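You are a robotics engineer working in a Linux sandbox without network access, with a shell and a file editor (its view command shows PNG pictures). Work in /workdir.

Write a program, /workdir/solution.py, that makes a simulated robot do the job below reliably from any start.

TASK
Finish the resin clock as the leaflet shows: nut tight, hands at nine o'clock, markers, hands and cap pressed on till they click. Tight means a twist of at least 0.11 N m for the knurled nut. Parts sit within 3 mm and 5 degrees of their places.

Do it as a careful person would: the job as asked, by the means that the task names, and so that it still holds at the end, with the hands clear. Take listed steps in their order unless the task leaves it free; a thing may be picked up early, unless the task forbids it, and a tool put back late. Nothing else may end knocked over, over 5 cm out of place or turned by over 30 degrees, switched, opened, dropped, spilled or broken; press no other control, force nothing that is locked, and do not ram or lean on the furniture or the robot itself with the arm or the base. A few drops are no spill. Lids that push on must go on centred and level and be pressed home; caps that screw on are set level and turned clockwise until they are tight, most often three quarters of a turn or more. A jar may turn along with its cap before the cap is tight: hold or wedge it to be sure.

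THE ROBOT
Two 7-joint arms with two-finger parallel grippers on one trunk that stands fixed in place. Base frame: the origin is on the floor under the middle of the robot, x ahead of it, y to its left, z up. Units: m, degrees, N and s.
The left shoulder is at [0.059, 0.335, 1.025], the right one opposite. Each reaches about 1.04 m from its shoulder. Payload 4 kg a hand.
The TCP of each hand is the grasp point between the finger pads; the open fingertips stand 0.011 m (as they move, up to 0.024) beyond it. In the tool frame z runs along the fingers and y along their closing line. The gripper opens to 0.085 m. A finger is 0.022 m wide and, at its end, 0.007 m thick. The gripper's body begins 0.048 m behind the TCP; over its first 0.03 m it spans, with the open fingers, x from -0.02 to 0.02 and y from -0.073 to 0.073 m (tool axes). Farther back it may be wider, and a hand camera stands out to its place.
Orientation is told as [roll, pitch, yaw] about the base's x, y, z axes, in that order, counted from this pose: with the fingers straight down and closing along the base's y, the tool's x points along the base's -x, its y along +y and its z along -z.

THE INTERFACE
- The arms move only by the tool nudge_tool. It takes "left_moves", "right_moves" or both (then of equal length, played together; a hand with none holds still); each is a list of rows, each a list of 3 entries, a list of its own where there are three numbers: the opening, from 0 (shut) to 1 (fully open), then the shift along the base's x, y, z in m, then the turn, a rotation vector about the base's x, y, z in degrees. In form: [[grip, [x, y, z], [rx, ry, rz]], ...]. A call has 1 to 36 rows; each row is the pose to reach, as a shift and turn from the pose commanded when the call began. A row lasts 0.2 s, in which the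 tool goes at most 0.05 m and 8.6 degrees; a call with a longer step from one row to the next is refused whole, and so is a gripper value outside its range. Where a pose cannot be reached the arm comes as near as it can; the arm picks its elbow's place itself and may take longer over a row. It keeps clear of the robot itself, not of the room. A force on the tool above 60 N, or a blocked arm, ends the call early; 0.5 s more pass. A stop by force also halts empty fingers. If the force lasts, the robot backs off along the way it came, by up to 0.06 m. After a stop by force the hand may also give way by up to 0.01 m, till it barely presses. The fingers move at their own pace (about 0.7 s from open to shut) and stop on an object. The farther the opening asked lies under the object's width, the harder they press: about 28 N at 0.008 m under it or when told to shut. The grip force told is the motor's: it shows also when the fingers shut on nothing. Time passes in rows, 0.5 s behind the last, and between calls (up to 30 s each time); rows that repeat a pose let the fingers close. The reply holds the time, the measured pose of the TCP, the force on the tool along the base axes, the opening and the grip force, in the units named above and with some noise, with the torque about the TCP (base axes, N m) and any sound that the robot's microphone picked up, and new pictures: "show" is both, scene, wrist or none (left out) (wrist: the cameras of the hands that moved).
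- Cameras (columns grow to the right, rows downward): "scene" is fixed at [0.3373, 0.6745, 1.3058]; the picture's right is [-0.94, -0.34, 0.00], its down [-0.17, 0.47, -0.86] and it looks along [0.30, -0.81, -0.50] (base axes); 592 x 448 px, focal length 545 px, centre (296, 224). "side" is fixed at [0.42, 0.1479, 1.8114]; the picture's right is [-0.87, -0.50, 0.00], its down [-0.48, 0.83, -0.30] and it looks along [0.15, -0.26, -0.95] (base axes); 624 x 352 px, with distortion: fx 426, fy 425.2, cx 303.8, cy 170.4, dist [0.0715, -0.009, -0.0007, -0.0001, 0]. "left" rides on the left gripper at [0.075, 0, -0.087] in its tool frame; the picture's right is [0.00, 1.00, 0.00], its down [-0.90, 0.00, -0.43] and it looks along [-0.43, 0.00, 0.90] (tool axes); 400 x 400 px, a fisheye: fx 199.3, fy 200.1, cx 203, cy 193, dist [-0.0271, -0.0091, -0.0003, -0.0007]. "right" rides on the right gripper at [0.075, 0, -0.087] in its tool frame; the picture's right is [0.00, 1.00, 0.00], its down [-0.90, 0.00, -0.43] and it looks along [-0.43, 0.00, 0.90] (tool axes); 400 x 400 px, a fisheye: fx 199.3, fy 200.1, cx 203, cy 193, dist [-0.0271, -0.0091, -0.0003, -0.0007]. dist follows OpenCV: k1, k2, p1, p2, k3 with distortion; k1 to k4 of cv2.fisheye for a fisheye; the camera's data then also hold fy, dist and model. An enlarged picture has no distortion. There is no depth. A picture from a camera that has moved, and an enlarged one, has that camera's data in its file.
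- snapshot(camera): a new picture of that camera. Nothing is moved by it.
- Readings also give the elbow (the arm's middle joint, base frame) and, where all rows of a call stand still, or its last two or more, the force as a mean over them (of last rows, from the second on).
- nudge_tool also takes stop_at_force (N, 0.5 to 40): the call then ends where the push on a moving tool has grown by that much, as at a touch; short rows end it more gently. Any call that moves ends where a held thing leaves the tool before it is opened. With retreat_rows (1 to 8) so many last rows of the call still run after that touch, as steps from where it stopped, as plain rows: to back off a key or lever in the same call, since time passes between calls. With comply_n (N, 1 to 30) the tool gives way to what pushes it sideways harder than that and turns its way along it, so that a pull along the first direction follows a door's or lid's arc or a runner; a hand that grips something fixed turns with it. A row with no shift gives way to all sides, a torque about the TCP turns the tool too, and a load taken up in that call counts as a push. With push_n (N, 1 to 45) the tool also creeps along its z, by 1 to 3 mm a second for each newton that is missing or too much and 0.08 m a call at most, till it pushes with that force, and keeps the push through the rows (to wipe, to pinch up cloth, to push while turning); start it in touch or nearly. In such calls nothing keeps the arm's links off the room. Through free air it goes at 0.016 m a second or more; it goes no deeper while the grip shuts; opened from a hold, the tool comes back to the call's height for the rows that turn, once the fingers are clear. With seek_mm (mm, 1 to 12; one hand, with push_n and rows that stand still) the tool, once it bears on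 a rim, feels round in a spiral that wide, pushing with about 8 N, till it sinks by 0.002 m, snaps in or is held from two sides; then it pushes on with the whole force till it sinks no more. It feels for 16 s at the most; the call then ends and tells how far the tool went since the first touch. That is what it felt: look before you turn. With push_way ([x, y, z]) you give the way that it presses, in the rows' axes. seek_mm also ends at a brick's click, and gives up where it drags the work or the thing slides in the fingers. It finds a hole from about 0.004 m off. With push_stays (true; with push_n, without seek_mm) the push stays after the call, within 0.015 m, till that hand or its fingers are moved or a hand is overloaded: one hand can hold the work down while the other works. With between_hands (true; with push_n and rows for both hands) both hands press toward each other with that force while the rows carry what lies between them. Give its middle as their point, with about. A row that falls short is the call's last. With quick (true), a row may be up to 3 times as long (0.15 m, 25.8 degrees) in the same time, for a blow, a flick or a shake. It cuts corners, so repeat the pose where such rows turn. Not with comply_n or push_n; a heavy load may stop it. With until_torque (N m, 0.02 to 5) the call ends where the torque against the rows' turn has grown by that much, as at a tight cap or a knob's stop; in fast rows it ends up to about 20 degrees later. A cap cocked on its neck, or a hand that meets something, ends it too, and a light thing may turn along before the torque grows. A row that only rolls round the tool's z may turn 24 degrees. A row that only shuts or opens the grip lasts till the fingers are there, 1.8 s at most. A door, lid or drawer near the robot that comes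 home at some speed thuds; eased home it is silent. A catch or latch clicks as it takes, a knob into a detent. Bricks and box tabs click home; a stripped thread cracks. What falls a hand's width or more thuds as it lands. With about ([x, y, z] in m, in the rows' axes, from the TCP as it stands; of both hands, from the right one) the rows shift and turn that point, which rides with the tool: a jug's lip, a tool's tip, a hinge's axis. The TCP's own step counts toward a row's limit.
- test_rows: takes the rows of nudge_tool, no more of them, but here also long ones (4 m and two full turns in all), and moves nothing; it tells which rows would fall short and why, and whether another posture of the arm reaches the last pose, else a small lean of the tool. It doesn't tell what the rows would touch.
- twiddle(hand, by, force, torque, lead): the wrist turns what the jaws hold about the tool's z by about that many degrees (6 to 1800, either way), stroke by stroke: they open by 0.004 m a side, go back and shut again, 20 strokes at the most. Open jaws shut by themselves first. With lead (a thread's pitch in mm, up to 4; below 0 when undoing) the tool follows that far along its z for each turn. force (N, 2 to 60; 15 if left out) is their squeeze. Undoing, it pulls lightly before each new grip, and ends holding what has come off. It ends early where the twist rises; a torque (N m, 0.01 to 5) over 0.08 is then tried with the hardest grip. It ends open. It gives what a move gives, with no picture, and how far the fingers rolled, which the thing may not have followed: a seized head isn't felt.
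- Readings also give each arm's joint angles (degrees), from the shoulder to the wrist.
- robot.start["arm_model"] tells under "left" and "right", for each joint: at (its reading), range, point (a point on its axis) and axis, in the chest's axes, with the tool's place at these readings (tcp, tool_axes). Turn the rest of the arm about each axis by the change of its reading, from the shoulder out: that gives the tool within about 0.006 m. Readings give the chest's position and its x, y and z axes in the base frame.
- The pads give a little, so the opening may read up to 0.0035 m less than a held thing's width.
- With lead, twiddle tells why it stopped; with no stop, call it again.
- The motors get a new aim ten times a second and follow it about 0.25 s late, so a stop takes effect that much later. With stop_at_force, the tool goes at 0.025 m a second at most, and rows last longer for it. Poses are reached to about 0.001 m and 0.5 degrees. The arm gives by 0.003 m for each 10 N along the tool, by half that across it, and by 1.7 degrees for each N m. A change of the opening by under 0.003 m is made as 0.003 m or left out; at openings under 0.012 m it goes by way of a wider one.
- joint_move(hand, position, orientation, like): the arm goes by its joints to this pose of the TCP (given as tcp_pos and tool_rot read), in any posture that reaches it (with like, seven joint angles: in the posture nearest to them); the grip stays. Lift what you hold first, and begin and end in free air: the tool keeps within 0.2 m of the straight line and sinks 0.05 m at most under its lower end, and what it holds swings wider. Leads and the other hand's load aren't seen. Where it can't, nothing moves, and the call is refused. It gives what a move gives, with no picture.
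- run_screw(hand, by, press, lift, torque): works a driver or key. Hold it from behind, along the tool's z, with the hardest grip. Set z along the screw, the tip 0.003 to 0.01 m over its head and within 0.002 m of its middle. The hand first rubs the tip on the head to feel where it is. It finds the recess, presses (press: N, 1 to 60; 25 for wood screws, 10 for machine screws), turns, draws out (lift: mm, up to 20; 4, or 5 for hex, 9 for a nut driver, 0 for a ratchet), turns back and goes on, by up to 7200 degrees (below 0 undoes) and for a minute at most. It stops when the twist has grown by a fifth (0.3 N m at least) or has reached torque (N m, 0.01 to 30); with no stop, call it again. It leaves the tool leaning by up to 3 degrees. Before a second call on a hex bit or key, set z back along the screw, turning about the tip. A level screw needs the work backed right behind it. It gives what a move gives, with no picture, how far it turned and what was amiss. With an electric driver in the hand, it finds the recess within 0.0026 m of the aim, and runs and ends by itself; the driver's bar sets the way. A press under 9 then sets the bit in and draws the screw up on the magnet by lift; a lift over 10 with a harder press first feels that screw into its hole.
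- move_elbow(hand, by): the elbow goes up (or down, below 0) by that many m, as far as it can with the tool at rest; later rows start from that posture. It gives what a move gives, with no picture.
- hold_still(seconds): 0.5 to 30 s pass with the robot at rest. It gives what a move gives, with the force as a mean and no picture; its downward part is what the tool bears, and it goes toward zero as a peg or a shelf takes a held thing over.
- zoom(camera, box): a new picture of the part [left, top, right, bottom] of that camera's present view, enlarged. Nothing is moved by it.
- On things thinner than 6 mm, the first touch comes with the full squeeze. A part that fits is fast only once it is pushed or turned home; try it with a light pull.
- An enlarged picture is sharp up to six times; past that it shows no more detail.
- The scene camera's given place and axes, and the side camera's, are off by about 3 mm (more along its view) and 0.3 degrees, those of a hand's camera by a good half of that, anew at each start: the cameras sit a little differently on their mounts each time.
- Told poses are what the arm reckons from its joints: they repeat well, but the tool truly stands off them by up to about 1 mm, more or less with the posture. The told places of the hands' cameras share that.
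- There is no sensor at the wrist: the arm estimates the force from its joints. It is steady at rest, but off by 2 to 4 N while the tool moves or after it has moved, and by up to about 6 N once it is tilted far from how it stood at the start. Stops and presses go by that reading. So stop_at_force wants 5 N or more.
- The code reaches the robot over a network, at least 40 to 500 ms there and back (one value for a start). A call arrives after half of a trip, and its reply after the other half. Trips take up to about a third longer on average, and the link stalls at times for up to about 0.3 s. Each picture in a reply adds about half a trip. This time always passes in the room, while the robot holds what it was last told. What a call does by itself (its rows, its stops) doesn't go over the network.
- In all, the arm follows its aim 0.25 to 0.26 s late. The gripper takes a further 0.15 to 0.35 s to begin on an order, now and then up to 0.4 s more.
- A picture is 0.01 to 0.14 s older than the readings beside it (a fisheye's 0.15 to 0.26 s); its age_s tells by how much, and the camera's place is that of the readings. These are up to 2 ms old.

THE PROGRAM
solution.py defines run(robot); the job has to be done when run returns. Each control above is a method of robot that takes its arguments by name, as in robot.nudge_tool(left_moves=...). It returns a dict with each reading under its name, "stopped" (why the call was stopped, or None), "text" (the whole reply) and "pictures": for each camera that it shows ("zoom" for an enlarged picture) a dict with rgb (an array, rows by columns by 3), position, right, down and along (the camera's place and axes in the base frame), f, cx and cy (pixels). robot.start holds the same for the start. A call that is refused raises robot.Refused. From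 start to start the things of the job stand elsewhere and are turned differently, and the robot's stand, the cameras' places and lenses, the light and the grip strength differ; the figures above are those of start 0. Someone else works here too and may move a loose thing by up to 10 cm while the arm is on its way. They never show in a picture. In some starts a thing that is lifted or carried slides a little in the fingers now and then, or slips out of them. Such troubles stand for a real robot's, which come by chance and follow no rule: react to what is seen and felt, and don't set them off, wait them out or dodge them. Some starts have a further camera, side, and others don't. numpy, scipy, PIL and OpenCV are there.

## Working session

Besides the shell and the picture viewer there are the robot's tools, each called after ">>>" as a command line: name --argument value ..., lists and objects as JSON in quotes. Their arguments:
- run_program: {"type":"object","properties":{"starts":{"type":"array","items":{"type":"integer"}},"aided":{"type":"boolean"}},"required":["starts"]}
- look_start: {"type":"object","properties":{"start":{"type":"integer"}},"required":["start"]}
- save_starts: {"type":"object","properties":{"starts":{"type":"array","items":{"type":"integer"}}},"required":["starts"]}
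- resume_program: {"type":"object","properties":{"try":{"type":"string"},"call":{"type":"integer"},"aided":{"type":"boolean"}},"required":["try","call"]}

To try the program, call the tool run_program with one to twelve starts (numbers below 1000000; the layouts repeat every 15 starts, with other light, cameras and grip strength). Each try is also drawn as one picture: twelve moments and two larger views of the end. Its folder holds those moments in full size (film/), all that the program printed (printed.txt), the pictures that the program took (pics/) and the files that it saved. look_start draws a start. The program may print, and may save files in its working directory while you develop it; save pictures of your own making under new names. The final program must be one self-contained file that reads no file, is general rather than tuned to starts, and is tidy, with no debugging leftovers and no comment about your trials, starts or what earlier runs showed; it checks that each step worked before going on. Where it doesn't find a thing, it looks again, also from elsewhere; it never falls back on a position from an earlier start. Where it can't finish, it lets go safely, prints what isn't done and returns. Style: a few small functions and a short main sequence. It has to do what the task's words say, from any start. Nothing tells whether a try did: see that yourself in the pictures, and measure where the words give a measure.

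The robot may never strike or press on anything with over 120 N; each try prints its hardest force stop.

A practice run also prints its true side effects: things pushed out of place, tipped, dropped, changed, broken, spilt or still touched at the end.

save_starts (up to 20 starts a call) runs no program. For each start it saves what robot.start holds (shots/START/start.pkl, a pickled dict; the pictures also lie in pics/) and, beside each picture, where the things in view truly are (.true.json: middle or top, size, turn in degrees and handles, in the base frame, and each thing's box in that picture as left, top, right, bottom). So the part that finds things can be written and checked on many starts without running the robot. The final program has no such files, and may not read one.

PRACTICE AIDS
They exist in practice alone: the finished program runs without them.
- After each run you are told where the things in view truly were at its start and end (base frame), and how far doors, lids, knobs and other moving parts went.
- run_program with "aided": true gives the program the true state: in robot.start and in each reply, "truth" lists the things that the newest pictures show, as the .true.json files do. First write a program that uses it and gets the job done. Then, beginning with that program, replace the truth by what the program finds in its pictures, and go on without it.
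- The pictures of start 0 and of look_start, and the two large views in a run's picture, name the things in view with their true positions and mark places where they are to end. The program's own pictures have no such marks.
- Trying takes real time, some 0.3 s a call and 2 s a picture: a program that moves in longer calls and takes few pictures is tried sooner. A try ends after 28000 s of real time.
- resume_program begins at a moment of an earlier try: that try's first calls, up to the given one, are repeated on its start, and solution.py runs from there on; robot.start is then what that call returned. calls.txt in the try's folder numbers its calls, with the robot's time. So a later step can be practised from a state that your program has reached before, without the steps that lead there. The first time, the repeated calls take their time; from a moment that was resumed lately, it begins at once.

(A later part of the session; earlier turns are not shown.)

```bash
cd /workdir; cat src/d_bench.py src/e_plan.py
```

```text
# ---------------------------------------------------------------- what is known about the bench

KIT = {'brass marker': 4, 'white marker': 8, 'centre disc': 1, 'washer': 1, 'nut': 1,
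       'hour hand': 1, 'minute hand': 1, 'cap': 1}
# Height of each part's seating face above the dial once it is on the shaft
STACK = {'centre disc': 0, 'washer': 5 * MM, 'nut': 7 * MM, 'hour hand': 15.5 * MM, 'minute hand': 23 * MM, 'cap': 31 * MM}
LOOKALIKES = {'white': ('white marker', 'centre disc', 'washer'), 'brass': ('brass marker', 'washer', 'nut', 'cap'),
              'red': ('hour hand', 'minute hand')}
TILES = [(x, side * y) for side in (1, -1)
         for x, y in ((-0.14, 0.1), (0.05, 0.1), (0.05, 0.28), (-0.14, 0.28), (-0.14, 0.46), (0.05, 0.46))]


class Bench:
    """The two arms, the fixtures, and the parts that are loose or fitted."""

    def __init__(self, robot):
        self.robot = robot
        self.arms = [Arm(robot, 'left'), Arm(robot, 'right')]
        self.dial, self.axes = np.zeros(3), np.eye(3)
        self.board, self.racks, self.stands = None, [], []
        self.loose, self.fitted = [], []
        self.tried = []             # grasps that were used; a part that is still there needs another one
        self.last_seen = None       # where to begin the search for a lost part
        self.target = None          # the part that is being set on its seat, as it is to end

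    @property
    def snapped(self):
        """Whether the target has clicked home; it must not be lifted then, or the clock comes with it."""
        return self.target is not None and Arm.clicked

    def other(self, arm):
        return self.arms[arm is self.arms[0]]

    def use(self, arm):
        """Makes the arm ready for work, with the other one out of its way."""
        self.other(arm).park()
        if arm.tangled and arm.load is None:
            arm.park()
        return arm

    def arm_for(self, place):
        return self.use(min(self.arms, key=lambda arm: distance(place, arm.shoulder)))

    def on_dial(self, x, y, z=0.0):
        return self.dial + self.axes @ [x, y, z]

    def hole(self, hour):
        return self.on_dial(*np.array(HOLES[hour][:3]) * MM)

    def free_hours(self):
        return [hour for hour in HOLES if all(distance(part.pos, self.hole(hour)) > 10 * MM for part in self.fitted)]

    def over_dial(self, part):
        return distance(part.middle, self.dial) < DIAL_RADIUS

    def grounds(self, points, margin=0.0):
        """For each kind of ground: its height, and which of the points lie over it."""
        def over(bar, shape):
            return (abs((points - bar[0]) @ bar[1])[..., :2] < np.array(shape.blade[1]) * MM + margin).all(-1)

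        board = self.dial[2] - DIAL
        return {'table': (board + TABLE, distance(points, self.dial) >= 0),
                'board': (board, over(self.board, SHAPES['board'])),
                'rack': (board + RACK, sum(over(rack, SHAPES['rack']) for rack in self.racks) > 0),
                'dial': (board + DIAL, distance(points, self.dial) < DIAL_RADIUS + margin)}

    def height(self, points):
        return np.max([np.broadcast_to(over, points.shape[:-1]) * level for level, over in self.grounds(points).values()], 0)

    def levels(self, place, reach):
        """The grounds within reach of this place, by name."""
        heights = self.height(place + np.vstack([np.zeros(3), arc(2, 0, 2 * np.pi) * reach]))
        return {name: level for name, (level, _) in self.grounds(place).items() if level in heights}

    def obstacles(self, place, floor, without=None):
        """Points on everything around the place that stands higher than `floor`."""
        ground = np.vstack([level_grid(place, span, step).reshape(-1, 3) for span, step in ((0.05, 2 * MM), (0.2, 12 * MM))])
        ground[:, 2] = self.height(ground)
        shaft = self.dial + np.outer(np.arange(0, 36, 3) * MM, UP)
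        parts = [part.skin() for part in self.loose + self.fitted if part is not without]
        points = np.vstack([ground, shaft, *self.stands, *parts])
        return points[(points[:, 2] > floor + MM) & (distance(points, place) < 0.2)]

    def leaflet(self):
        """Points on the leaflet, which leans backwards behind the board."""
        back = self.board[0] + self.board[1][:, 0] * SHAPES['board'].blade[1][0] * MM
        return np.array([back + self.board[1] @ [0.45 * (z - TABLE), y, z]
                         for z in np.arange(0.05, 0.3, 0.02) for y in np.arange(-0.5, 0.5, 0.02)])

    def count(self, kind):
        return sum(part.kind == kind for part in self.fitted)

    def missing(self):
        return [kind for kind in KIT if self.count(kind) + sum(part.kind == kind for part in self.loose) < KIT[kind]]

    def explains(self, place, colour):
        """Whether a patch at this place belongs to something known; small parts may lie on the disc."""
        parts = [part for part in self.loose + self.fitted if colour == 'white' or part.kind != 'centre disc']
        return distance(place, self.dial) < 10 * MM or any(
            distance(part.middle, place) < part.radius + 4 * MM
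            or distance(part.skin(), place).min() < (10 if part.shape.blade else 2) * MM for part in parts)


def rough_dial(bench):
    """A first fix on the dial, from the opening pictures or else from new ones."""
    arm = bench.use(bench.arms[1])
    looks = (arm.look_from([-0.1, 0, 0.4], np.array([0.7, y, BENCH]), 0.3) for y in (-0.1, 0.2, -0.4))
    sea = sea_middle(chain(bench.robot.start['pictures'].values(), looks))
    if sea is None:
        raise Setback('the dial was not found')
    bench.dial, bench.axes = fit_dial([arm.look_from([-0.08, 0, 0.33], sea, 0.2)], sea)[1:]


def calibrate(arm, dial):
    """Finds the camera's true place on the hand from the fingertips, seen against the dial."""
    arm.perch(dial + [-0.02, 0.03 * arm.side, 0.19])
    pictures = []
    for opening, sides in ((85 * MM, (-1, 1)), (50 * MM, (-1, 1)), (16 * MM, (0,))):
        arm.grip(opening)
        arm.call(arm.robot.hold_still, seconds=0.5)
        pictures += [(arm.look(arm.pos + arm.rot @ [0, side * opening / 2, 12 * MM], 22 * MM), arm.width) for side in sides]
    arm.mount_error = mount_error(pictures)
    arm.grip(FULL_OPENING)


def tile_views(bench, tiles, radius):
    for x, y in tiles:
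        middle = bench.on_dial(x, y, -14 * MM)
        arm = bench.use(bench.arms[int(y < 0)])
        arm.opening = FULL_OPENING
        yield dict(arm.look_from([-0.02, 0, 0.314], middle, radius + 5 * MM), middle=middle, radius=radius)


def survey(bench):
    """Finds the dial, the board, the racks and all parts."""
    for arm in bench.arms:
        arm.go_home()
    rough_dial(bench)
    views = []
    for arm in bench.arms[::-1]:
        bench.use(arm).cruise = bench.dial[2] + 80 * MM
        calibrate(arm, bench.dial)
        views += [arm.look_from(offset, bench.dial, 0.15) for offset in ([-0.04, 0, 0.3], [-0.05, 0.14 * arm.side, 0.28])]
    bench.dial, bench.axes = fit_dial(views, sea_middle(views))[1:]
    spots = [(arm, bench.on_dial(-0.04, 0.04 * arm.side)) for arm in bench.arms]
    heights = [press(bench.use(arm), spot, 0) for arm, spot in spots]
    bench.dial[2] = np.mean(heights)
    for arm, height in zip(bench.arms, heights):
        arm.height_error = height - bench.dial[2]

    views = list(tile_views(bench, TILES, 0.11))
    pos = search(SHAPES['board'], views, bench.dial - UP * DIAL, bench.axes, 60 * MM, 3 * MM)[1]
    bench.board = refine(SHAPES['board'], views, pos, bench.axes, (5, 5, 0.01, 0.01, 0.01, 2), (4, 3, 2, 1.5))[1:]
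    grid = level_grid(bench.board[0] + UP * RACK, 0.45, 2 * MM)
    grounds = bench.grounds(grid, -8 * MM)
    bench.racks = find_racks(views, grid, grounds['board'][1] & (distance(grid, bench.dial) > 0.145))
    take_stock(bench, views, 0.11, False)
    bench.stands = [stand_under(bench, part) for part in bench.loose
                    if 'marker' not in part.kind and part.upright and part.pos[2] > bench.height(part.pos) + STAND / 2]


def stand_under(bench, part):
    """Points on the two bars on which a flat part is laid out."""
    along = part.rot[:, 0] if part.shape.blade else bench.axes[:, 1]
    bars = (-16, 0.7 * part.shape.blade[-1][0]) if part.shape.blade else np.array([-0.47, 0.47]) * part.radius / MM
    return np.array([part.pos + (along * (bar + x) + np.cross(UP, along) * y) * MM
                     for bar in bars for x in (-2.5, 0, 2.5) for y in range(-12, 13, 2)])


def follow_dial(bench):
    """Finds the dial again by its rim, holes and markers, in case it has been shifted."""
    arm = bench.arm_for(bench.dial)
    arm.opening = FULL_OPENING
    views = [arm.look_from([-0.04, 0, 0.3], bench.dial, 0.16)]
    marks = [hole if hour in bench.free_hours() else (*hole[:2], 9, 7 if hour % 3 else 10, 1) for hour, hole in HOLES.items()]
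    shape = Shape([], [SHAPES['dial'].rims[0], *marks])
    found = [(*search(shape, views, bench.dial, rot, 10 * MM, MM), rot)
             for rot in (turn(UP, spin) @ bench.axes for spin in np.arange(-14, 14.1, 0.5))]
    match, pos, rot = refine(shape, views, *max(found, key=lambda hit: hit[0])[1:], (3, 3, 0.01, 0.01, 0.01, 2))
    if match > 0.3 and (distance(pos, bench.dial) > 2 * MM or angle(rot[:, 0], bench.axes[:, 0]) > 1):
        change = rot @ bench.axes.T
        for part in {*bench.fitted, bench.target} - {None}:
            part.pos, part.rot = pos + change @ (part.pos - bench.dial), change @ part.rot
        bench.dial, bench.axes = pos, rot


def side_views(bench, place, radius):
    """Two pictures of a place from different sides, neither of them from behind the dial's edge."""
    arm = bench.arm_for(place)
    aside = (place - bench.dial) @ bench.axes[:, 1]
    beside_dial = 0 < distance(place, bench.dial) - DIAL_RADIUS < 25 * MM and abs(aside) > 50 * MM
    sides = (np.sign(aside) * 0.16, 0) if beside_dial else (0.12, -0.12)
    eyes = [at_height(place + bench.axes[:, 1] * side, bench.dial[2] + 0.19) for side in sides]
    views = []
    for eye in sorted(eyes, key=lambda eye: distance(eye, arm.pos)):
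        arm.opening = 14 * MM if distance(eye, place) > 0.1 else FULL_OPENING
        views.append(arm.look_from(eye - place, place, radius))
        views[-1]['known hands'] = [part for part in bench.loose + bench.fitted if part.shape.blade]
    return views


def inspect(bench, place, red):
    """Looks at a place and notes the part that lies there; only the hands are red."""
    place = at_height(place, bench.height(place) + 8 * MM)
    views = side_views(bench, place, 0.09 if red else 0.036)
    kinds = {kind: 1 if kind in bench.missing() else 0.88 for kind in KIT
             if bench.count(kind) < KIT[kind] and red == (kind in LOOKALIKES['red'])}
    part = identify(views, place, kinds, bench.levels(place, 14 * MM), False)
    if bench.last_seen is not None and (red or not part or part.match < SURE_IDENTITY):
        lost = {kind: 1 for kind in kinds if kind in bench.missing()}
        leaning = identify(views, place, lost, bench.levels(place, 25 * MM), True)
        part = max(part, leaning, key=lambda fit: fit.match * kinds[fit.kind] if fit else 0)
    if part and not bench.explains(part.middle, part.shape.colour):
        bench.loose.append(part)
    return part


def inspect_shaft(bench, kind):
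    """Notes the part if it has slipped on to the shaft, or leans on what is already there."""
    seat = bench.dial + UP * STACK[kind]
    views = side_views(bench, seat, 0.11 if SHAPES[kind].blade else 0.04)
    levels = {rise: seat[2] + rise * MM for rise in range(0, 8, 2)}
    fits = [identify(views, seat, {kind: 1}, levels, leaning) for leaning in (False, True)]
    fits = [part for part in fits if part and part.match > 0.58 and distance(part.pos, seat) < 20 * MM]
    bench.loose += sorted(fits, key=lambda part: part.match)[-1:]


def take_stock(bench, views, least_strength, dial_too):
    """Inspects the patches in the pictures that may be missing parts, until none is missing."""
    for view in views:
        found = blobs(view, view['middle'], view['radius'])
        seen = []
        for strength, colour, place in sorted(found, key=lambda blob: -blob[0])[:14]:
            place = on_level(view, place, bench.height(place) + 8 * MM)
            if (strength > least_strength and set(LOOKALIKES[colour]) & set(bench.missing())
                    and not bench.explains(place, colour)
                    and (dial_too or distance(place, bench.dial) > 0.135)
                    and all(distance(place, old) > 10 * MM or colour != hue for old, hue in seen)):
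                seen.append((place, colour))
                inspect(bench, place, colour == 'red')
        if not bench.missing():
            return


def look_around(bench):
    """Checks the parts near the place where one was last handled, and searches there for missing ones."""
    if bench.last_seen is not None:
        follow_dial(bench)
        nearby = [part for part in bench.loose if distance(part.middle, bench.last_seen) < 0.11 and not part.shape.blade]
        bench.loose = [part for part in bench.loose if part not in nearby]
        for part in nearby:
            inspect(bench, part.middle, False)
        if bench.missing():
            tile = (bench.last_seen - bench.dial) @ bench.axes
            take_stock(bench, tile_views(bench, [tile[:2]], 0.14), 0.09, True)
        for kind in set(bench.missing()) & set(STACK) if distance(bench.last_seen, bench.dial) < 60 * MM else ():
            inspect_shaft(bench, kind)


def find(bench, kind):
    """The loose parts of this kind; looks again, ever more widely, if there is none."""
    for radius, least_strength, stagger in ((0.11, 0.11, 0), (0.15, 0.06, 0.04)):
        if not any(part.kind == kind for part in bench.loose):
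            start = bench.dial if bench.last_seen is None else bench.last_seen
            tiles = sorted(np.array(TILES) * [1, 1 + 4 * stagger] + [stagger / 2, 0],
                           key=lambda tile: distance(bench.on_dial(*tile), start))
            take_stock(bench, tile_views(bench, tiles, radius), least_strength, True)
    parts = [part for part in bench.loose if part.kind == kind]
    if not parts:
        raise Unfinished('no %s was found' % kind)
    return parts

# ---------------------------------------------------------------- choosing a grasp

# width: of the part between the pads; merit: a bonus in mm of clearance; grazing: the pads slide on the ground
Grasp = namedtuple('Grasp', 'pos rot width opening merit grazing', defaults=(0, False))
# How far the lowest corner of the pads, their toe, should stand above each part's seating face
TOE_RISE = {'brass marker': -2.5 * MM, 'white marker': -2.5 * MM, 'centre disc': -4.5 * MM, 'washer': -5 * MM,
            'hour hand': -MM, 'minute hand': -MM}
TOE_GAP = 1.2 * MM
CARRY_GAP = 10 * MM
DRAG = 20 * MM


def pad_pose(point, rot, along, width):
    """The TCP that puts the pads' end edge, `along` from the toe, at the point."""
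    return point - rot @ [along - HALF_PAD, 0, tip_length(width)]


def pad_corners(pos, rot, width):
    """The outer corners of the pads' ends while they are a little wider open than `width`."""
    corners = product((-HALF_PAD, HALF_PAD), (-width / 2 - 12 * MM, width / 2 + 12 * MM), [tip_length(width)])
    return pos + np.array(list(corners)) @ rot.T


def clearance(grasp, points):
    """The gap between the points and the hand, over the whole closing stroke."""
    inner, outer, tip = np.array([grasp.width / 2, grasp.opening / 2, tip_length(grasp.width)]) / MM
    boxes = np.array([[(-11, inner, -48), (11, outer + 7, tip)], [(-8, inner, -48), (8, outer + 14.5, tip - 6)],
                      [(-11, inner, -48), (11, outer + 16, tip - 17)], [(-20, inner, -85), (20, outer + 40, tip - 35)],
                      [(-20, 0, -85), (20, 73, -48)], [(-54, 0, -170), (98, 50, -85)]])[:, :, None] * MM
    local = (points - grasp.pos) @ grasp.rot
    local[:, 1] = abs(local[:, 1])
    gaps = np.maximum(boxes[:, 0] - local, local - boxes[:, 1])
    return (np.linalg.norm(np.maximum(gaps, 0), axis=2) + np.minimum(gaps.max(2), 0)).min(initial=1)


def best_grasp(bench, arm, part, grasps):
    """The reachable grasp with the most room, or None."""
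    points = np.vstack([bench.obstacles(part.middle, ground_under(bench, part), part), bench.leaflet()])
    if part.shape.blade and part.upright:
        blade = np.linalg.norm(np.cross(part.skin() - part.pos, part.axis), axis=1) > part.radius + MM
        points = np.vstack([points, part.skin()[blade]])
    best, best_score = None, -np.inf
    for grasp in sorted(grasps, key=lambda grasp: -grasp.merit):
        if grasp.merit + 4 > best_score and arm.reaches(grasp.pos, grasp.rot):
            gap = clearance(grasp, points)
            repeats = sum(distance(old.pos, grasp.pos) < 8 * MM and abs(old.rot[:, 1] @ grasp.rot[:, 1]) > 0.9
                          for old in bench.tried)
            score = min(gap / MM, 4) + grasp.merit - 2 * repeats
            if gap > 1.2 * MM and repeats < 2 and score > best_score:
                best, best_score = grasp, score
    return best


def ground_under(bench, part):
    """The height of what the part rests on."""
    top = max(part.pos[2], part.skin()[:, 2].min()) if part.upright else part.skin()[:, 2].min()
    levels = list(bench.levels(part.middle, 4 * MM).values())
    return max((level for level in levels if level < top + 4 * MM), default=min(levels))


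def rim_grasp(part, facing, lean, rise):
    """Takes a part by its rim from its top, with the toe `rise` above its seating face."""
    slope = np.sin(np.radians(lean))
    along = min(np.interp(lean, [0, 15, 30], [11, 5, 3]) * MM, (part.height - min(rise, 0)) * max(0.26 / slope, 0.7))
    rot, width = swing(UP, part.axis) @ attitude(facing, lean), 2 * part.radius
    edge = part.pos + part.axis * (rise + along * slope)
    return Grasp(pad_pose(edge, rot, along, width), rot, width, width + 10 * MM)


def upright_grasps(bench, arm, part, seat, way):
    """Grasps with which the arm can also set the part on its seat, its blade pointing that way if it has one."""
    ground = ground_under(bench, part)
    low = part.height < 6 * MM and part.pos[2] < ground + STAND / 2
    for lean, aside in product(range(12 if low else 15, 46, 3), range(-135, 136, 5)):
        facing = arm.outward(part.pos) + aside
        last_facing = facing + way - bearing(part.rot[:, 0]) if part.shape.blade else arm.outward(seat)
        if part.upright and arm.reaches(seat + UP * 70 * MM, attitude(last_facing, lean)):
            askew = abs(wrap(2 * (facing - bearing(part.rot[:, 0])))) / 2 if part.shape.blade else abs(aside) / 4
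            lowest = pad_corners(*rim_grasp(part, facing, lean, 0)[:3])[:, 2].min()
            least = (ground + (0 if low else TOE_GAP) - lowest) / part.axis[2]
            for rise in {max(least, TOE_RISE.get(part.kind, MM)), max(least, min(MM, part.height - 5 * MM))}:
                if rise < part.height / 2:
                    yield rim_grasp(part, facing, lean, min(rise, 0) if low else rise)._replace(
                        merit=-0.1 * lean - 0.05 * askew - 0.4 * rise / MM, grazing=low and rise == least)


def pin_grasps(part):
    """Grasps of a lying marker by its pin, which leave its head free."""
    if 'marker' in part.kind and abs(part.axis[2]) < 0.2:
        width = 2 * part.shape.cylinders[1][0] * MM
        edge = part.pos - part.axis * 2 * MM - UP * 5.5 * MM
        for side, room in product((1, -1), (10, 6.5)):
            rot = attitude(bearing(part.axis * side), 0)
            yield Grasp(pad_pose(edge, rot, HALF_PAD * (1 + side), width), rot, width, width + room * MM, side + room / 4)


def blade_grasps(bench, part):
    """Grasps of an upturned clock hand by its blade, which leave its hub free."""
    for side, lean, out in product((1, -1), (0, 8, 16, 24), (26, 36, 46)) if part.axis[2] < -0.8 else ():
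        rot = attitude(bearing(part.rot[:, 0] * side), lean)
        width = 2 * np.interp(out, *np.array(part.shape.blade).T) * MM
        toe = part.pos + part.rot[:, 0] * (out + 10 * (side < 0)) * MM
        toe[2] = max(toe[2] - 7 * MM, ground_under(bench, part) + TOE_GAP / 2)
        yield Grasp(pad_pose(toe, rot, 0, width), rot, width, width + 10 * MM, -0.1 * lean - 0.05 * out)


def rough_grasps(bench, part):
    """Any grasp that will do to move the part; a backward lean leaves the most room to tip it afterwards."""
    toe, skin = ground_under(bench, part) + TOE_GAP, part.skin() - part.middle
    to_tip = part.needs_tipping
    for aside, lean, along, room in product(range(0, 360, 10), range(-20, 41, 10), (0.5, 4, 7, 11, 15, 18), (8, 4)):
        rot = attitude(bearing(part.axis) + aside, lean)
        low, high = (skin @ rot[:, 1]).min(), (skin @ rot[:, 1]).max()
        lowest = min(along * MM * -rot[2, 0], (2 * HALF_PAD - along * MM) * rot[2, 0])
        depth = (part.middle[2] + lowest - toe) / -rot[2, 2]
        if depth > 2.5 * MM:
            askew = min(abs(wrap(aside)), abs(wrap(aside - 180)) + 10 + 50 * to_tip, abs(wrap(2 * aside + 180)) / 2 + 15 + 50 * to_tip)
            merit = room / 8 - 0.06 * askew * (abs(part.axis[2]) < 0.5) - (0.12 * lean if to_tip else 0.03 * abs(lean))
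            edge = part.middle + rot[:, 1] * (low + high) / 2 + rot[:, 2] * min(depth, 9 * MM)
            yield Grasp(pad_pose(edge, rot, along * MM, high - low), rot, high - low, high - low + room * MM,
                        merit - 0.1 * abs(along - 11))


def fingertip_poses(part):
    """Ways to lay the shut fingertips on top of the part."""
    top = at_height(part.middle, part.skin()[:, 2].max())
    for facing, (lean, along) in product(range(0, 360, 15), [(0, 11), (0, 3), (0, 19), (10, 0), (20, 0), (30, 0), (45, 0)]):
        rot = attitude(facing, lean)
        yield Grasp(pad_pose(top, rot, along * MM, 0), rot, 0, 0, -0.05 * lean - 0.05 * abs(along - 11))


def carrying_height(bench, arm, pos, rot):
    """The height at which the TCP takes the held part and the fingers clear over everything near this pose."""
    load = np.vstack([arm.load.moved(pos, rot).skin(), pad_corners(pos, rot, arm.width)])
    around = bench.obstacles(load.mean(0), 0)
    aside = np.maximum(KDTree(load[:, :2]).query(around[:, :2])[0] - 25 * MM, 0)
    return pos[2] + (around[:, 2] - 0.6 * aside).max() + CARRY_GAP - load[:, 2].min()


def room_ahead(bench, part, way):
    """How freely the part would lie after being dragged that way; a clock hand on edge should topple face up."""
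    floor, skin = ground_under(bench, part), part.skin()[::3]
    points = bench.obstacles(part.middle, floor, part)
    points = points[distance(points, part.middle) < 0.06]
    gaps = [distance(skin[:, None] + heading(way) * step * DRAG, points).min(initial=0.02) for step in (0.3, 0.6, 1)]
    topples = part.shape.blade and abs(part.axis[2]) < 0.5 and heading(way) @ part.axis < -0.8
    return sum(gaps) - abs(bench.height(part.middle + heading(way) * 2 * DRAG) - floor) + 0.1 * bool(topples)


def clear_spot(bench, arm):
    """A free place on the board within easy reach of the arm."""
    spots = level_grid(at_height(bench.dial, bench.dial[2] - DIAL), 0.42, 10 * MM).reshape(-1, 3)
    ring = spots[:, None] + arc(3, 0, 2 * np.pi) * 30 * MM
    flat = np.ptp(bench.height(np.concatenate([ring, (ring + spots[:, None]) / 2], 1)), axis=1) < MM
    spots = spots[flat & (abs(bench.height(spots) - spots[:, 2]) < MM)]
    taken = np.vstack([bench.dial, *bench.stands, *(part.skin() for part in bench.loose + bench.fitted)])
    room = np.minimum(KDTree(taken[:, :2]).query(spots[:, :2])[0], 40 * MM)
    far = distance(spots, arm.shoulder)
    return spots[np.argmax(room - 0.08 * abs(far - 0.58) - np.maximum(far - arm.span + 40 * MM, 0) - 0.02 * distance(spots, arm.pos))]
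```

```bash
cd /workdir; cat src/f_skills.py src/g_run.py
```

```text
# ---------------------------------------------------------------- handling

def check_grip(arm, width):
    if not -3.5 * MM < arm.width - width < 2 * MM:
        raise Setback('the fingers hold %.0f mm instead of %.0f' % (arm.width / MM, width / MM))


def take(arm, part, grasp, any_width=False):
    """From just above the grasp, goes down on the part and shuts the fingers."""
    arm.opening = grasp.opening
    above = grasp.pos - grasp.rot[:, 2] * 22 * MM
    arm.move(above, grasp.rot)
    if np.linalg.norm(arm.pos - above) > 4 * MM:
        raise Setback('the %s arm does not reach the %s' % (arm.name, part.kind))
    arm.feel(grasp.pos - UP * 3 * MM * grasp.grazing, 8)
    if (grasp.pos - arm.pos) @ grasp.rot[:, 2] > 3 * MM:
        arm.move(above)
        raise Setback('the fingers met something on their way to the %s' % part.kind)
    if grasp.grazing:
        arm.push(6)
        arm.opening = 0
        arm.push(3)
    arm.grip(0)
    arm.held = part
    if abs(arm.load.axis[1]) < 0.3:
        squared = swing(arm.load.axis, arm.load.axis * [1, 0, 1])
        arm.load = arm.load.moved((arm.load.middle * [1, 0, 1]) - squared @ arm.load.middle, squared)
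    check_grip(arm, max(arm.width, 4 * MM) if any_width else grasp.width)


def look_at(arm, part):
    skin = part.skin()
    return arm.look(skin.mean(0), np.linalg.norm(skin - skin.mean(0), axis=1).max() * 0.8 + 16 * MM)


def close_look(arm, part, rot):
    """A picture of the part from just short of it, with the fingers already turned for the grasp."""
    arm.travel(part.middle - rot @ [5 * MM, 0, 58 * MM], rot)
    return look_at(arm, part)


def pick(bench, arm, part, grasp, any_width=False):
    """Makes sure that the part is still there and takes hold of it."""
    bench.use(arm).opening = grasp.opening + 7 * MM
    bench.loose.remove(part)
    bench.last_seen = part.pos
    spin = 0.01 if abs(part.axis[2]) > 0.99 and not part.shape.blade else 5
    found = relocate(part, [close_look(arm, part, grasp.rot)], 7 * MM, (3, 3, 0.2, 0.01, 0.01, spin))
    if not found:
        raise Setback('the %s has moved' % part.kind)
    change = found.rot @ part.rot.T
    bench.tried.append(grasp)
    take(arm, found, grasp._replace(pos=found.pos + change @ (grasp.pos - part.pos), rot=change @ grasp.rot), any_width)


def carry(bench, arm, pos, rot):
    """Takes the held part to the pose slowly and just clear of the bench, so that it cannot fall far."""
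    clear = carrying_height(bench, arm, arm.pos, arm.rot)
    if clear > arm.pos[2] + 2 * MM:
        arm.move(at_height(arm.pos, clear))
    route = arm.route(pos, rot, 20 * MM)
    arm.follow(route[:1] + [(at_height(p, max(p[2], carrying_height(bench, arm, p, r))), r) for p, r in route[1:]])
    if arm.pos[2] > pos[2] + 2 * MM:
        arm.move(pos, rot)


def put_down(bench, arm):
    """Sets the held part on a free spot, as nearly upright as it gets; a marker is laid down pointing away."""
    load = arm.load
    spot = bench.on_dial(-55 * MM, 0) if load.shape.blade else clear_spot(bench, arm)
    tilt = 90 if 'marker' in load.kind and load.axis[2] > -0.68 else 0

    def awkward(rot):
        astray = (abs(rot @ load.rot[:, 0] @ bench.axes[:, 0]) if load.shape.blade
                  else -rot @ load.axis @ heading(arm.outward(spot)))
        return abs(angle(rot @ load.axis, UP) - tilt) + 20 * astray + 0.02 * angle(rot[:, 2], -UP)

    poses = [attitude(arm.outward(spot) + aside, lean) for aside in range(-120, 121, 10) for lean in range(-20, 53, 4)]
    rot = min((rot for rot in poses if arm.reaches(spot + UP * 30 * MM, rot)), key=awkward)
    skin = load.moved(np.zeros(3), rot).skin()
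    lowest = np.vstack([skin, pad_corners(np.zeros(3), rot, arm.width)])[:, 2].min()
    pos = at_height(spot - (skin.min(0) + skin.max(0)) / 2, spot[2] - lowest)
    carry(bench, arm, pos + UP * 12 * MM, rot)
    arm.feel(pos - UP * MM, 6)
    arm.release()
    arm.rise()
    bench.last_seen = spot
    if not inspect(bench, spot, load.shape.colour == 'red'):
        look_around(bench)


def lean_for(arm, seat):
    return arm.least_lean(seat + UP * 70 * MM, 15)


def hand_over(bench, giver, seat):
    """Passes a part that is held sideways or upside down to the other hand, which takes it from its top."""
    taker, across, width = bench.other(giver), np.array([0, -giver.side, 0]), giver.width
    lying = abs(giver.load.axis[2]) < 0.5
    axis = unit(across + UP) if lying else across
    uppermost = [0, 0, -1] if lying else [0, giver.side, 0] if giver.load.shape.blade else [1, 0, 0]
    rot = Rotation.align_vectors([axis, UP], [giver.load.axis, uppermost], [np.inf, 1])[0].as_matrix()
    meeting = bench.on_dial(-0.07, 0, 0.045 if lying else max(0.11, 0.09 + (giver.hand_length + 0.06) * rot[2, 2]))
    carry(bench, giver, meeting - rot @ giver.load.pos, rot)
    check_grip(giver, width)

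    grasp = rim_grasp(giver.held, 0, lean_for(taker, seat), MM)
    taker.opening = grasp.opening + 7 * MM
    taker.travel(meeting - grasp.rot[:, 2] * 0.15, grasp.rot)
    taker.move(giver.held.middle - grasp.rot @ [5 * MM, 0, 58 * MM], grasp.rot)
    leeway = (3, 3, 0.5, 2, 2, 5 if giver.load.shape.blade else 0.01)
    part = relocate(giver.held, [look_at(taker, giver.held)], 7 * MM, leeway, swing(UP, axis))
    if not part:
        raise Setback('the %s is not in the fingers' % giver.load.kind)
    take(taker, part, grasp._replace(pos=grasp.pos + part.pos - giver.held.pos))
    giver.release()
    giver.move(giver.pos - giver.rot[:, 2] * 0.06)
    giver.park()
    check_grip(taker, grasp.width)
    return taker


def fetch(bench, kind, seat_for, way=0):
    """Gets a part of this kind into a hand, ready to be set upright on that arm's seat. Returns the arm."""
    for _ in range(6):
        choices = [(arm, part) for part in find(bench, kind) for arm in bench.arms]
        choices = [choice for choice in choices if bench.over_dial(choice[1])] or choices
        choices.sort(key=lambda choice: distance(choice[0].shoulder, choice[1].pos))
        for arm, part in choices:
            grasp = best_grasp(bench, arm, part, upright_grasps(bench, arm, part, seat_for(arm), way))
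            if grasp:
                pick(bench, arm, part, grasp)
                return arm
        for arm, part in choices:
            grasp = best_grasp(bench, arm, part, pin_grasps(part))
            if grasp:
                pick(bench, arm, part, grasp)
                return hand_over(bench, arm, seat_for(bench.other(arm)))
        rearrange(bench, choices)
    raise Setback('the %s could not be brought into a pose to be taken' % kind)


def rearrange(bench, choices):
    """Moves one of the parts out of a tight spot, or turns it towards lying face up."""
    for arm, part in choices:
        grasp = best_grasp(bench, arm, part, (blade_grasps if part.shape.blade else rough_grasps)(bench, part))
        if grasp:
            pick(bench, arm, part, grasp, any_width=True)
            return put_down(bench, hand_over(bench, arm, bench.dial) if part.shape.blade else arm)
    for arm, part in choices:
        touch = best_grasp(bench, arm, part, fingertip_poses(part))
        if touch:
            return drag(bench, arm, part, touch)
    bench.last_seen = choices[0][1].pos
    raise Setback('the fingers cannot get at it')


def drag(bench, arm, part, touch):
    """Rolls or slides the part a little way along under the fingertips."""
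    way = max(range(0, 360, 15), key=lambda way: room_ahead(bench, part, way))
    bench.loose.remove(part)
    bench.last_seen = part.middle
    bench.use(arm).opening = 0
    arm.travel(touch.pos + UP * 10 * MM, touch.rot)
    arm.feel(touch.pos - UP * 6 * MM, 5)
    arm.feel(arm.pos + heading(way) * DRAG - UP * 1.2 * MM, 12)
    arm.rise()
    look_around(bench)


# ---------------------------------------------------------------- fitting

def upright_pose(arm, pos, way):
    """The tool pose that stands the held part upright at `pos`, its blade pointing that way if it has one."""
    lean = np.degrees(np.arctan2(arm.load.axis[0], -arm.load.axis[2]))
    facing = way - bearing(attitude(0, lean) @ arm.load.rot[:, 0]) if arm.load.shape.blade else arm.outward(pos)
    return pos - attitude(facing, lean) @ arm.load.pos, attitude(facing, lean)


def gauge(bench, arm, spot, way):
    """Touches the held part on the dial, which shows how high it sits in the fingers."""
    foot = spot - UP * arm.load.shape.cylinders[-1][1] * MM
    carry(bench, arm, *upright_pose(arm, foot + UP * 15 * MM, way))
    arm.feel(arm.pos - UP * 19 * MM, 6)
    arm.push(6)
    error = foot[2] - arm.held.pos[2]
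    if abs(error) > 7 * MM:
        raise Setback('the %s has slid too far in the fingers' % arm.load.kind)
    arm.held = arm.held.moved(UP * error, np.eye(3))
    arm.move(arm.pos + UP * 4 * MM)


def measure_load(arm, view):
    """Corrects the pose of the held part from a picture of the fingers."""
    part = arm.load.moved(view['tcp'], view['rot'])
    frame = turn(UP, arm.twist(view['tcp'], view['rot']))
    found = relocate(part, [view], 4 * MM, (2, 0.5, 0.3, 0.01, 2, 5 if part.shape.blade else 0.01), frame)
    if found:
        arm.load = found.moved(-view['tcp'] @ view['rot'], view['rot'].T)


def measure_seat(shape, view, expected):
    pos = search(shape, [view], expected, np.eye(3), 5 * MM, 0.7 * MM)[1]
    match, pos, _ = refine(shape, [view], pos, np.eye(3), (3, 3, 0.1, 0.01, 0.01, 0.01))
    return pos if match > LEAST_MATCH else expected


def mate(bench, arm, target, mouth, entered, pitch):
    """Lowers the held part over its target, trying round about until it sinks from `mouth` to below `entered`."""
    bench.target, bench.last_seen, Arm.clicked = target, target.pos, False
    width = arm.width
    for spot in np.vstack([np.zeros(3), arc(1, 0, 2 * np.pi) * pitch, arc(2, 0, 2 * np.pi) * 2 * pitch]):
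        pos, rot = upright_pose(arm, target.pos + spot + UP * (mouth + 3 * MM), bearing(target.rot[:, 0]))
        arm.move(at_height(arm.pos, max(pos[2], arm.pos[2])))
        if not Arm.clicked:
            arm.move(pos, rot)
            arm.feel(pos + UP * (entered - mouth - 9 * MM), 6)
            arm.push(8)
            check_grip(arm, width)
        if Arm.clicked or arm.held.pos[2] < target.pos[2] + entered:
            target.pos = at_height(arm.held.pos, target.pos[2])
            return
    raise Setback('the %s does not go on' % target.kind)


def press(arm, top, opening, force=0):
    """Touches the point with the toes of the pads and presses on it; returns the height at which they rest."""
    rot = attitude(arm.outward(top), arm.least_lean(top + UP * 40 * MM, 12))
    pos = pad_pose(top + UP * arm.height_error, rot, 0, opening)
    if distance(arm.pos, pos) > 30 * MM or angle(arm.rot[:, 0], rot[:, 0]) > 30:
        arm.travel(pos + UP * 25 * MM, rot)
    else:
        arm.move(at_height(arm.pos, pos[2] + 22 * MM))
    arm.grip(opening)
    arm.move(pos + UP * 14 * MM, rot)
    arm.feel(pos - UP * 6 * MM, 6)
    if force:
        arm.feel(arm.pos + arm.downward(force) * (force / 2 + 6) * MM, force)
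    arm.push(8, arm.downward(force))
    height = top[2] + arm.pos[2] - pos[2]
    arm.move(arm.pos + UP * 25 * MM)
    return height


def press_home(arm, part, opening):
    """Presses until the part has clicked and stands at its final height."""
    top = part.pos + UP * part.height
    for force in (26, 33, 40):
        excess = press(arm, top, opening, force) - top[2]
        if excess < (1.8 if Arm.clicked else -3) * MM:
            break
    if not Arm.clicked:
        raise Setback('the %s does not click home' % part.kind)

# ---------------------------------------------------------------- the steps of the leaflet

POINTING = {'hour hand': 9, 'minute hand': 12}
SHAFT_TOP = SHAFT[-1][2] * MM
PIN = 8 * MM
NUT_TORQUE = 0.21


def next_hour(bench, kind, arm):
    """The free hole of this marker's kind that suits this arm better than the other."""
    free = [hour for hour in bench.free_hours() if (hour % 3 == 0) == (kind == 'brass marker')]
    return min(free, key=lambda hour: distance(bench.hole(hour), arm.shoulder) ** 8
               - distance(bench.hole(hour), bench.other(arm).shoulder) ** 8)


def insert_marker(bench, kind):
    """Pushes a marker into a free hole and lets go of it. Returns the arm."""
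    arm = fetch(bench, kind, lambda arm: bench.hole(next_hour(bench, kind, arm)))
    hour = next_hour(bench, kind, arm)
    hole = bench.hole(hour)
    hover = hole - heading(arm.outward(hole)) * 22 * MM + UP * 23 * MM
    carry(bench, arm, *upright_pose(arm, hover, 0))
    view = arm.look((hole + arm.held.middle) / 2, 32 * MM)
    hole = measure_seat(Shape([], [(0, 0, *HOLES[hour][2:])]), view, hole)
    gauge(bench, arm, hole + unit(bench.dial - hole) * 14 * MM, 0)
    measure_load(arm, view)
    mate(bench, arm, Part(kind, hole, np.eye(3)), PIN, PIN - 1.3 * MM, 2.2 * MM)
    arm.push(20)
    arm.release()
    return arm


def set_marker(bench, kind):
    arm = None if bench.snapped else insert_marker(bench, kind)
    if not arm or lean_for(arm, bench.target.pos) > 32:
        arm = bench.arm_for(bench.target.pos)
    press_home(arm, bench.target, 0)
    bench.fitted.append(bench.target)


def stack_shape(bench):
    """The shaft with the last part that was put on it."""
    below = [(part.radius / MM, STACK[part.kind] / MM, (STACK[part.kind] + part.height) / MM, 0.5)
             for part in bench.fitted if part.kind in STACK][-1:]
    level = below[0][2] if below else 0
    return Shape(below + [(radius, max(bottom, level), top, blunt) for radius, bottom, top, blunt in SHAFT if top > level + 1])


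def pointing(bench, kind):
    return bearing(bench.hole(POINTING.get(kind, 12)) - bench.dial)


def thread_on(bench, arm):
    """Lowers the held part over the shaft and keeps hold of it. Returns the part as it is to end."""
    kind = arm.load.kind
    way = pointing(bench, kind)
    if kind not in TOE_RISE:
        gauge(bench, arm, bench.on_dial(-45 * MM, -45 * MM), way)
    pos, rot = upright_pose(arm, bench.dial + UP * (SHAFT_TOP + 9 * MM), way)
    carry(bench, arm, pos + turn(UP, arm.twist(pos, rot)) @ [-24 * MM, 26 * MM * arm.side, 0], rot)
    shaft = measure_seat(stack_shape(bench), arm.look(bench.dial + UP * 15 * MM, 30 * MM), bench.dial)
    measure_load(arm, arm.look(arm.held.skin().mean(0), 50 * MM if kind in POINTING else 30 * MM))
    tip = SHAFT_TOP - STACK[kind]
    mouth, entered = (tip, tip - 1.5 * MM) if kind == 'cap' else (tip + 4 * MM, min(11 * MM, tip - 6 * MM))
    mate(bench, arm, Part(kind, shaft + UP * STACK[kind], turn(UP, way)), mouth, entered, 1.5 * MM)
    return bench.target


def fetch_for_shaft(bench, kind):
    return fetch(bench, kind, lambda arm: bench.dial, pointing(bench, kind))


def lay_on(bench, kind):
    """Lays a flat ring over the shaft, unless it has fallen there by itself."""
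    part = find(bench, kind)[0]
    if distance(part.pos, bench.dial) < 4 * MM and part.pos[2] < bench.dial[2] + STACK[kind] + 3 * MM:
        bench.loose.remove(part)
        arm, part = bench.arm_for(bench.dial), Part(kind, bench.dial + UP * STACK[kind], np.eye(3))
    else:
        arm = fetch_for_shaft(bench, kind)
        part = thread_on(bench, arm)
        arm.release()
    excess = press(arm, part.pos + UP * part.height, 12 * MM) - part.pos[2] - part.height
    if not -1.2 * MM < excess < 2.5 * MM:
        raise Setback('the %s stands %.0f mm off its seat' % (kind, excess / MM))
    bench.fitted.append(part)


def start_nut(bench):
    """Sets the nut on the thread. It only takes hold with one face down; with the other it slides through."""
    arm = fetch_for_shaft(bench, 'nut')
    for _ in range(3):
        nut = thread_on(bench, arm)
        if arm.held.pos[2] > nut.pos[2] + 3 * MM:
            arm.release()
            arm.rise()
            return nut
        arm.load = arm.load.flipped()
        arm = hand_over(bench, arm, bench.dial)
    raise Setback('the nut does not take hold of the thread')


def screw_on(bench, kind):
    nut = start_nut(bench)
    arm = bench.arm_for(nut.pos)
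    lean = arm.least_lean(nut.pos + UP * 20 * MM, 0)
    rot = attitude(arm.outward(nut.pos), lean)
    arm.opening = 32 * MM
    started = relocate(nut.moved(UP * 6 * MM, np.eye(3)), [close_look(arm, nut.moved(UP * 20 * MM, np.eye(3)), rot)],
                       4 * MM, (2, 2, 0.3, 0.01, 0.01, 0.01))
    if not started:
        raise Setback('the nut is not on the thread')
    stops = 0
    for rise in (7, 4.5, 4, 4, 4, 4, 4, 4):
        arm.move(pad_pose(at_height(started.pos, nut.pos[2] + (2 if stops else rise) * MM), rot, HALF_PAD, 20 * MM), rot)
        reply = arm.call(arm.robot.twiddle, hand=arm.name, by=120 if stops else 900, force=15, torque=NUT_TORQUE, lead=1.25)
        arm.opening = arm.width
        stops += 'rose' in reply['text']
        if stops == 3:
            break
    excess = press(arm, at_height(started.pos, nut.pos[2] + nut.height), 12 * MM) - nut.pos[2] - nut.height
    if not stops or abs(excess) > 2 * MM:
        raise Unfinished('the nut is not tight')
    bench.fitted.append(nut)
    follow_dial(bench)


def press_on(bench, kind):
    """Presses a hand or the cap on. A hand turns freely until it has clicked, and stiffly after that."""
    if bench.snapped:
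        arm, part = bench.arm_for(bench.dial), bench.target
    else:
        arm = fetch_for_shaft(bench, kind)
        part = thread_on(bench, arm)
        arm.push(14)
        arm.release()
    for attempt in range(5):
        turned = kind in POINTING and set_time(arm, part, 3 if attempt else 2.5)
        if attempt and not turned:
            break
        press_home(arm, part, 0 if kind == 'cap' else 8 * MM)
    else:
        print('The %s may not point at %d.' % (kind, POINTING[kind]))
    bench.fitted.append(part)


def set_time(arm, hand, tolerance):
    """Turns the hand on the shaft by its blade if it is off by over `tolerance` degrees; returns whether it was."""
    arm.opening = FULL_OPENING
    view = arm.look_from([0, 0, 0.2], hand.skin().mean(0), 0.08)
    found = relocate(hand, [view], 3 * MM, (2, 2, 2, 0.01, 0.01, 5))
    if not found:
        raise Setback('the %s is not where it was put' % hand.kind)
    error = wrap(bearing(found.rot[:, 0]) - bearing(hand.rot[:, 0]))
    if abs(error) > tolerance:
        spot = hand.pos + found.rot[:, 0] * 40 * MM - UP * 4 * MM
        leaning = attitude(arm.outward(spot), arm.least_lean(spot + UP * 35 * MM, 0))
        rot = swing(-UP, leaning[:, 2]) @ attitude(bearing(found.rot[:, 0]), 0)
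        pos = pad_pose(spot, rot, HALF_PAD, 0)
        arm.opening = 24 * MM
        arm.travel(pos + UP * 20 * MM, rot)
        arm.feel(pos, 8)
        arm.grip(7 * MM)
        back = turn(UP, -error * (1.2 if Arm.clicked else 1))
        arm.move(hand.pos + back @ (pos - hand.pos), back @ rot)
        arm.release()
    return abs(error) > tolerance


LEAFLET = [('brass marker', set_marker), ('white marker', set_marker), ('centre disc', lay_on), ('washer', lay_on),
           ('nut', screw_on), ('hour hand', press_on), ('minute hand', press_on), ('cap', press_on)]


def free_hands(bench):
    """Puts down whatever is still held and lifts both hands clear."""
    for arm in bench.arms:
        if arm.load is not None:
            bench.last_seen = arm.held.pos
            if arm.width > 2 * MM and bench.other(arm).load is None and not bench.snapped:
                put_down(bench, bench.use(arm))
            else:
                arm.release()
        arm.rise()


def persevere(bench, name, step):
    """Repeats a step after setbacks."""
    bench.tried, bench.target = [], None
    for attempt in range(8):
        try:
            free_hands(bench)
            if attempt:
                (follow_dial if bench.snapped else look_around)(bench)
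            return step(bench, name)
        except (Setback, bench.robot.Refused, ValueError) as trouble:
            print('%s: %s; trying again' % (name, trouble))
    raise Unfinished('too many setbacks with the %s' % name)


def retire(bench):
    """Lets go of everything and takes both hands away from the clock."""
    for _ in range(4):
        try:
            free_hands(bench)
            for arm in bench.arms:
                arm.park()
            return
        except (Setback, bench.robot.Refused, ValueError) as trouble:
            print('Clearing the hands: %s' % trouble)


def run(robot):
    bench = Bench(robot)
    try:
        persevere(bench, 'survey', lambda bench, _: survey(bench))
        for kind, step in LEAFLET:
            for _ in range(KIT[kind]):
                persevere(bench, kind, step)
        print('The clock is finished.')
    except Unfinished as trouble:
        print('Stopped: %s. Not done: %s.' % (trouble, ', '.join(kind for kind in KIT if bench.count(kind) < KIT[kind])))
    retire(bench)
```

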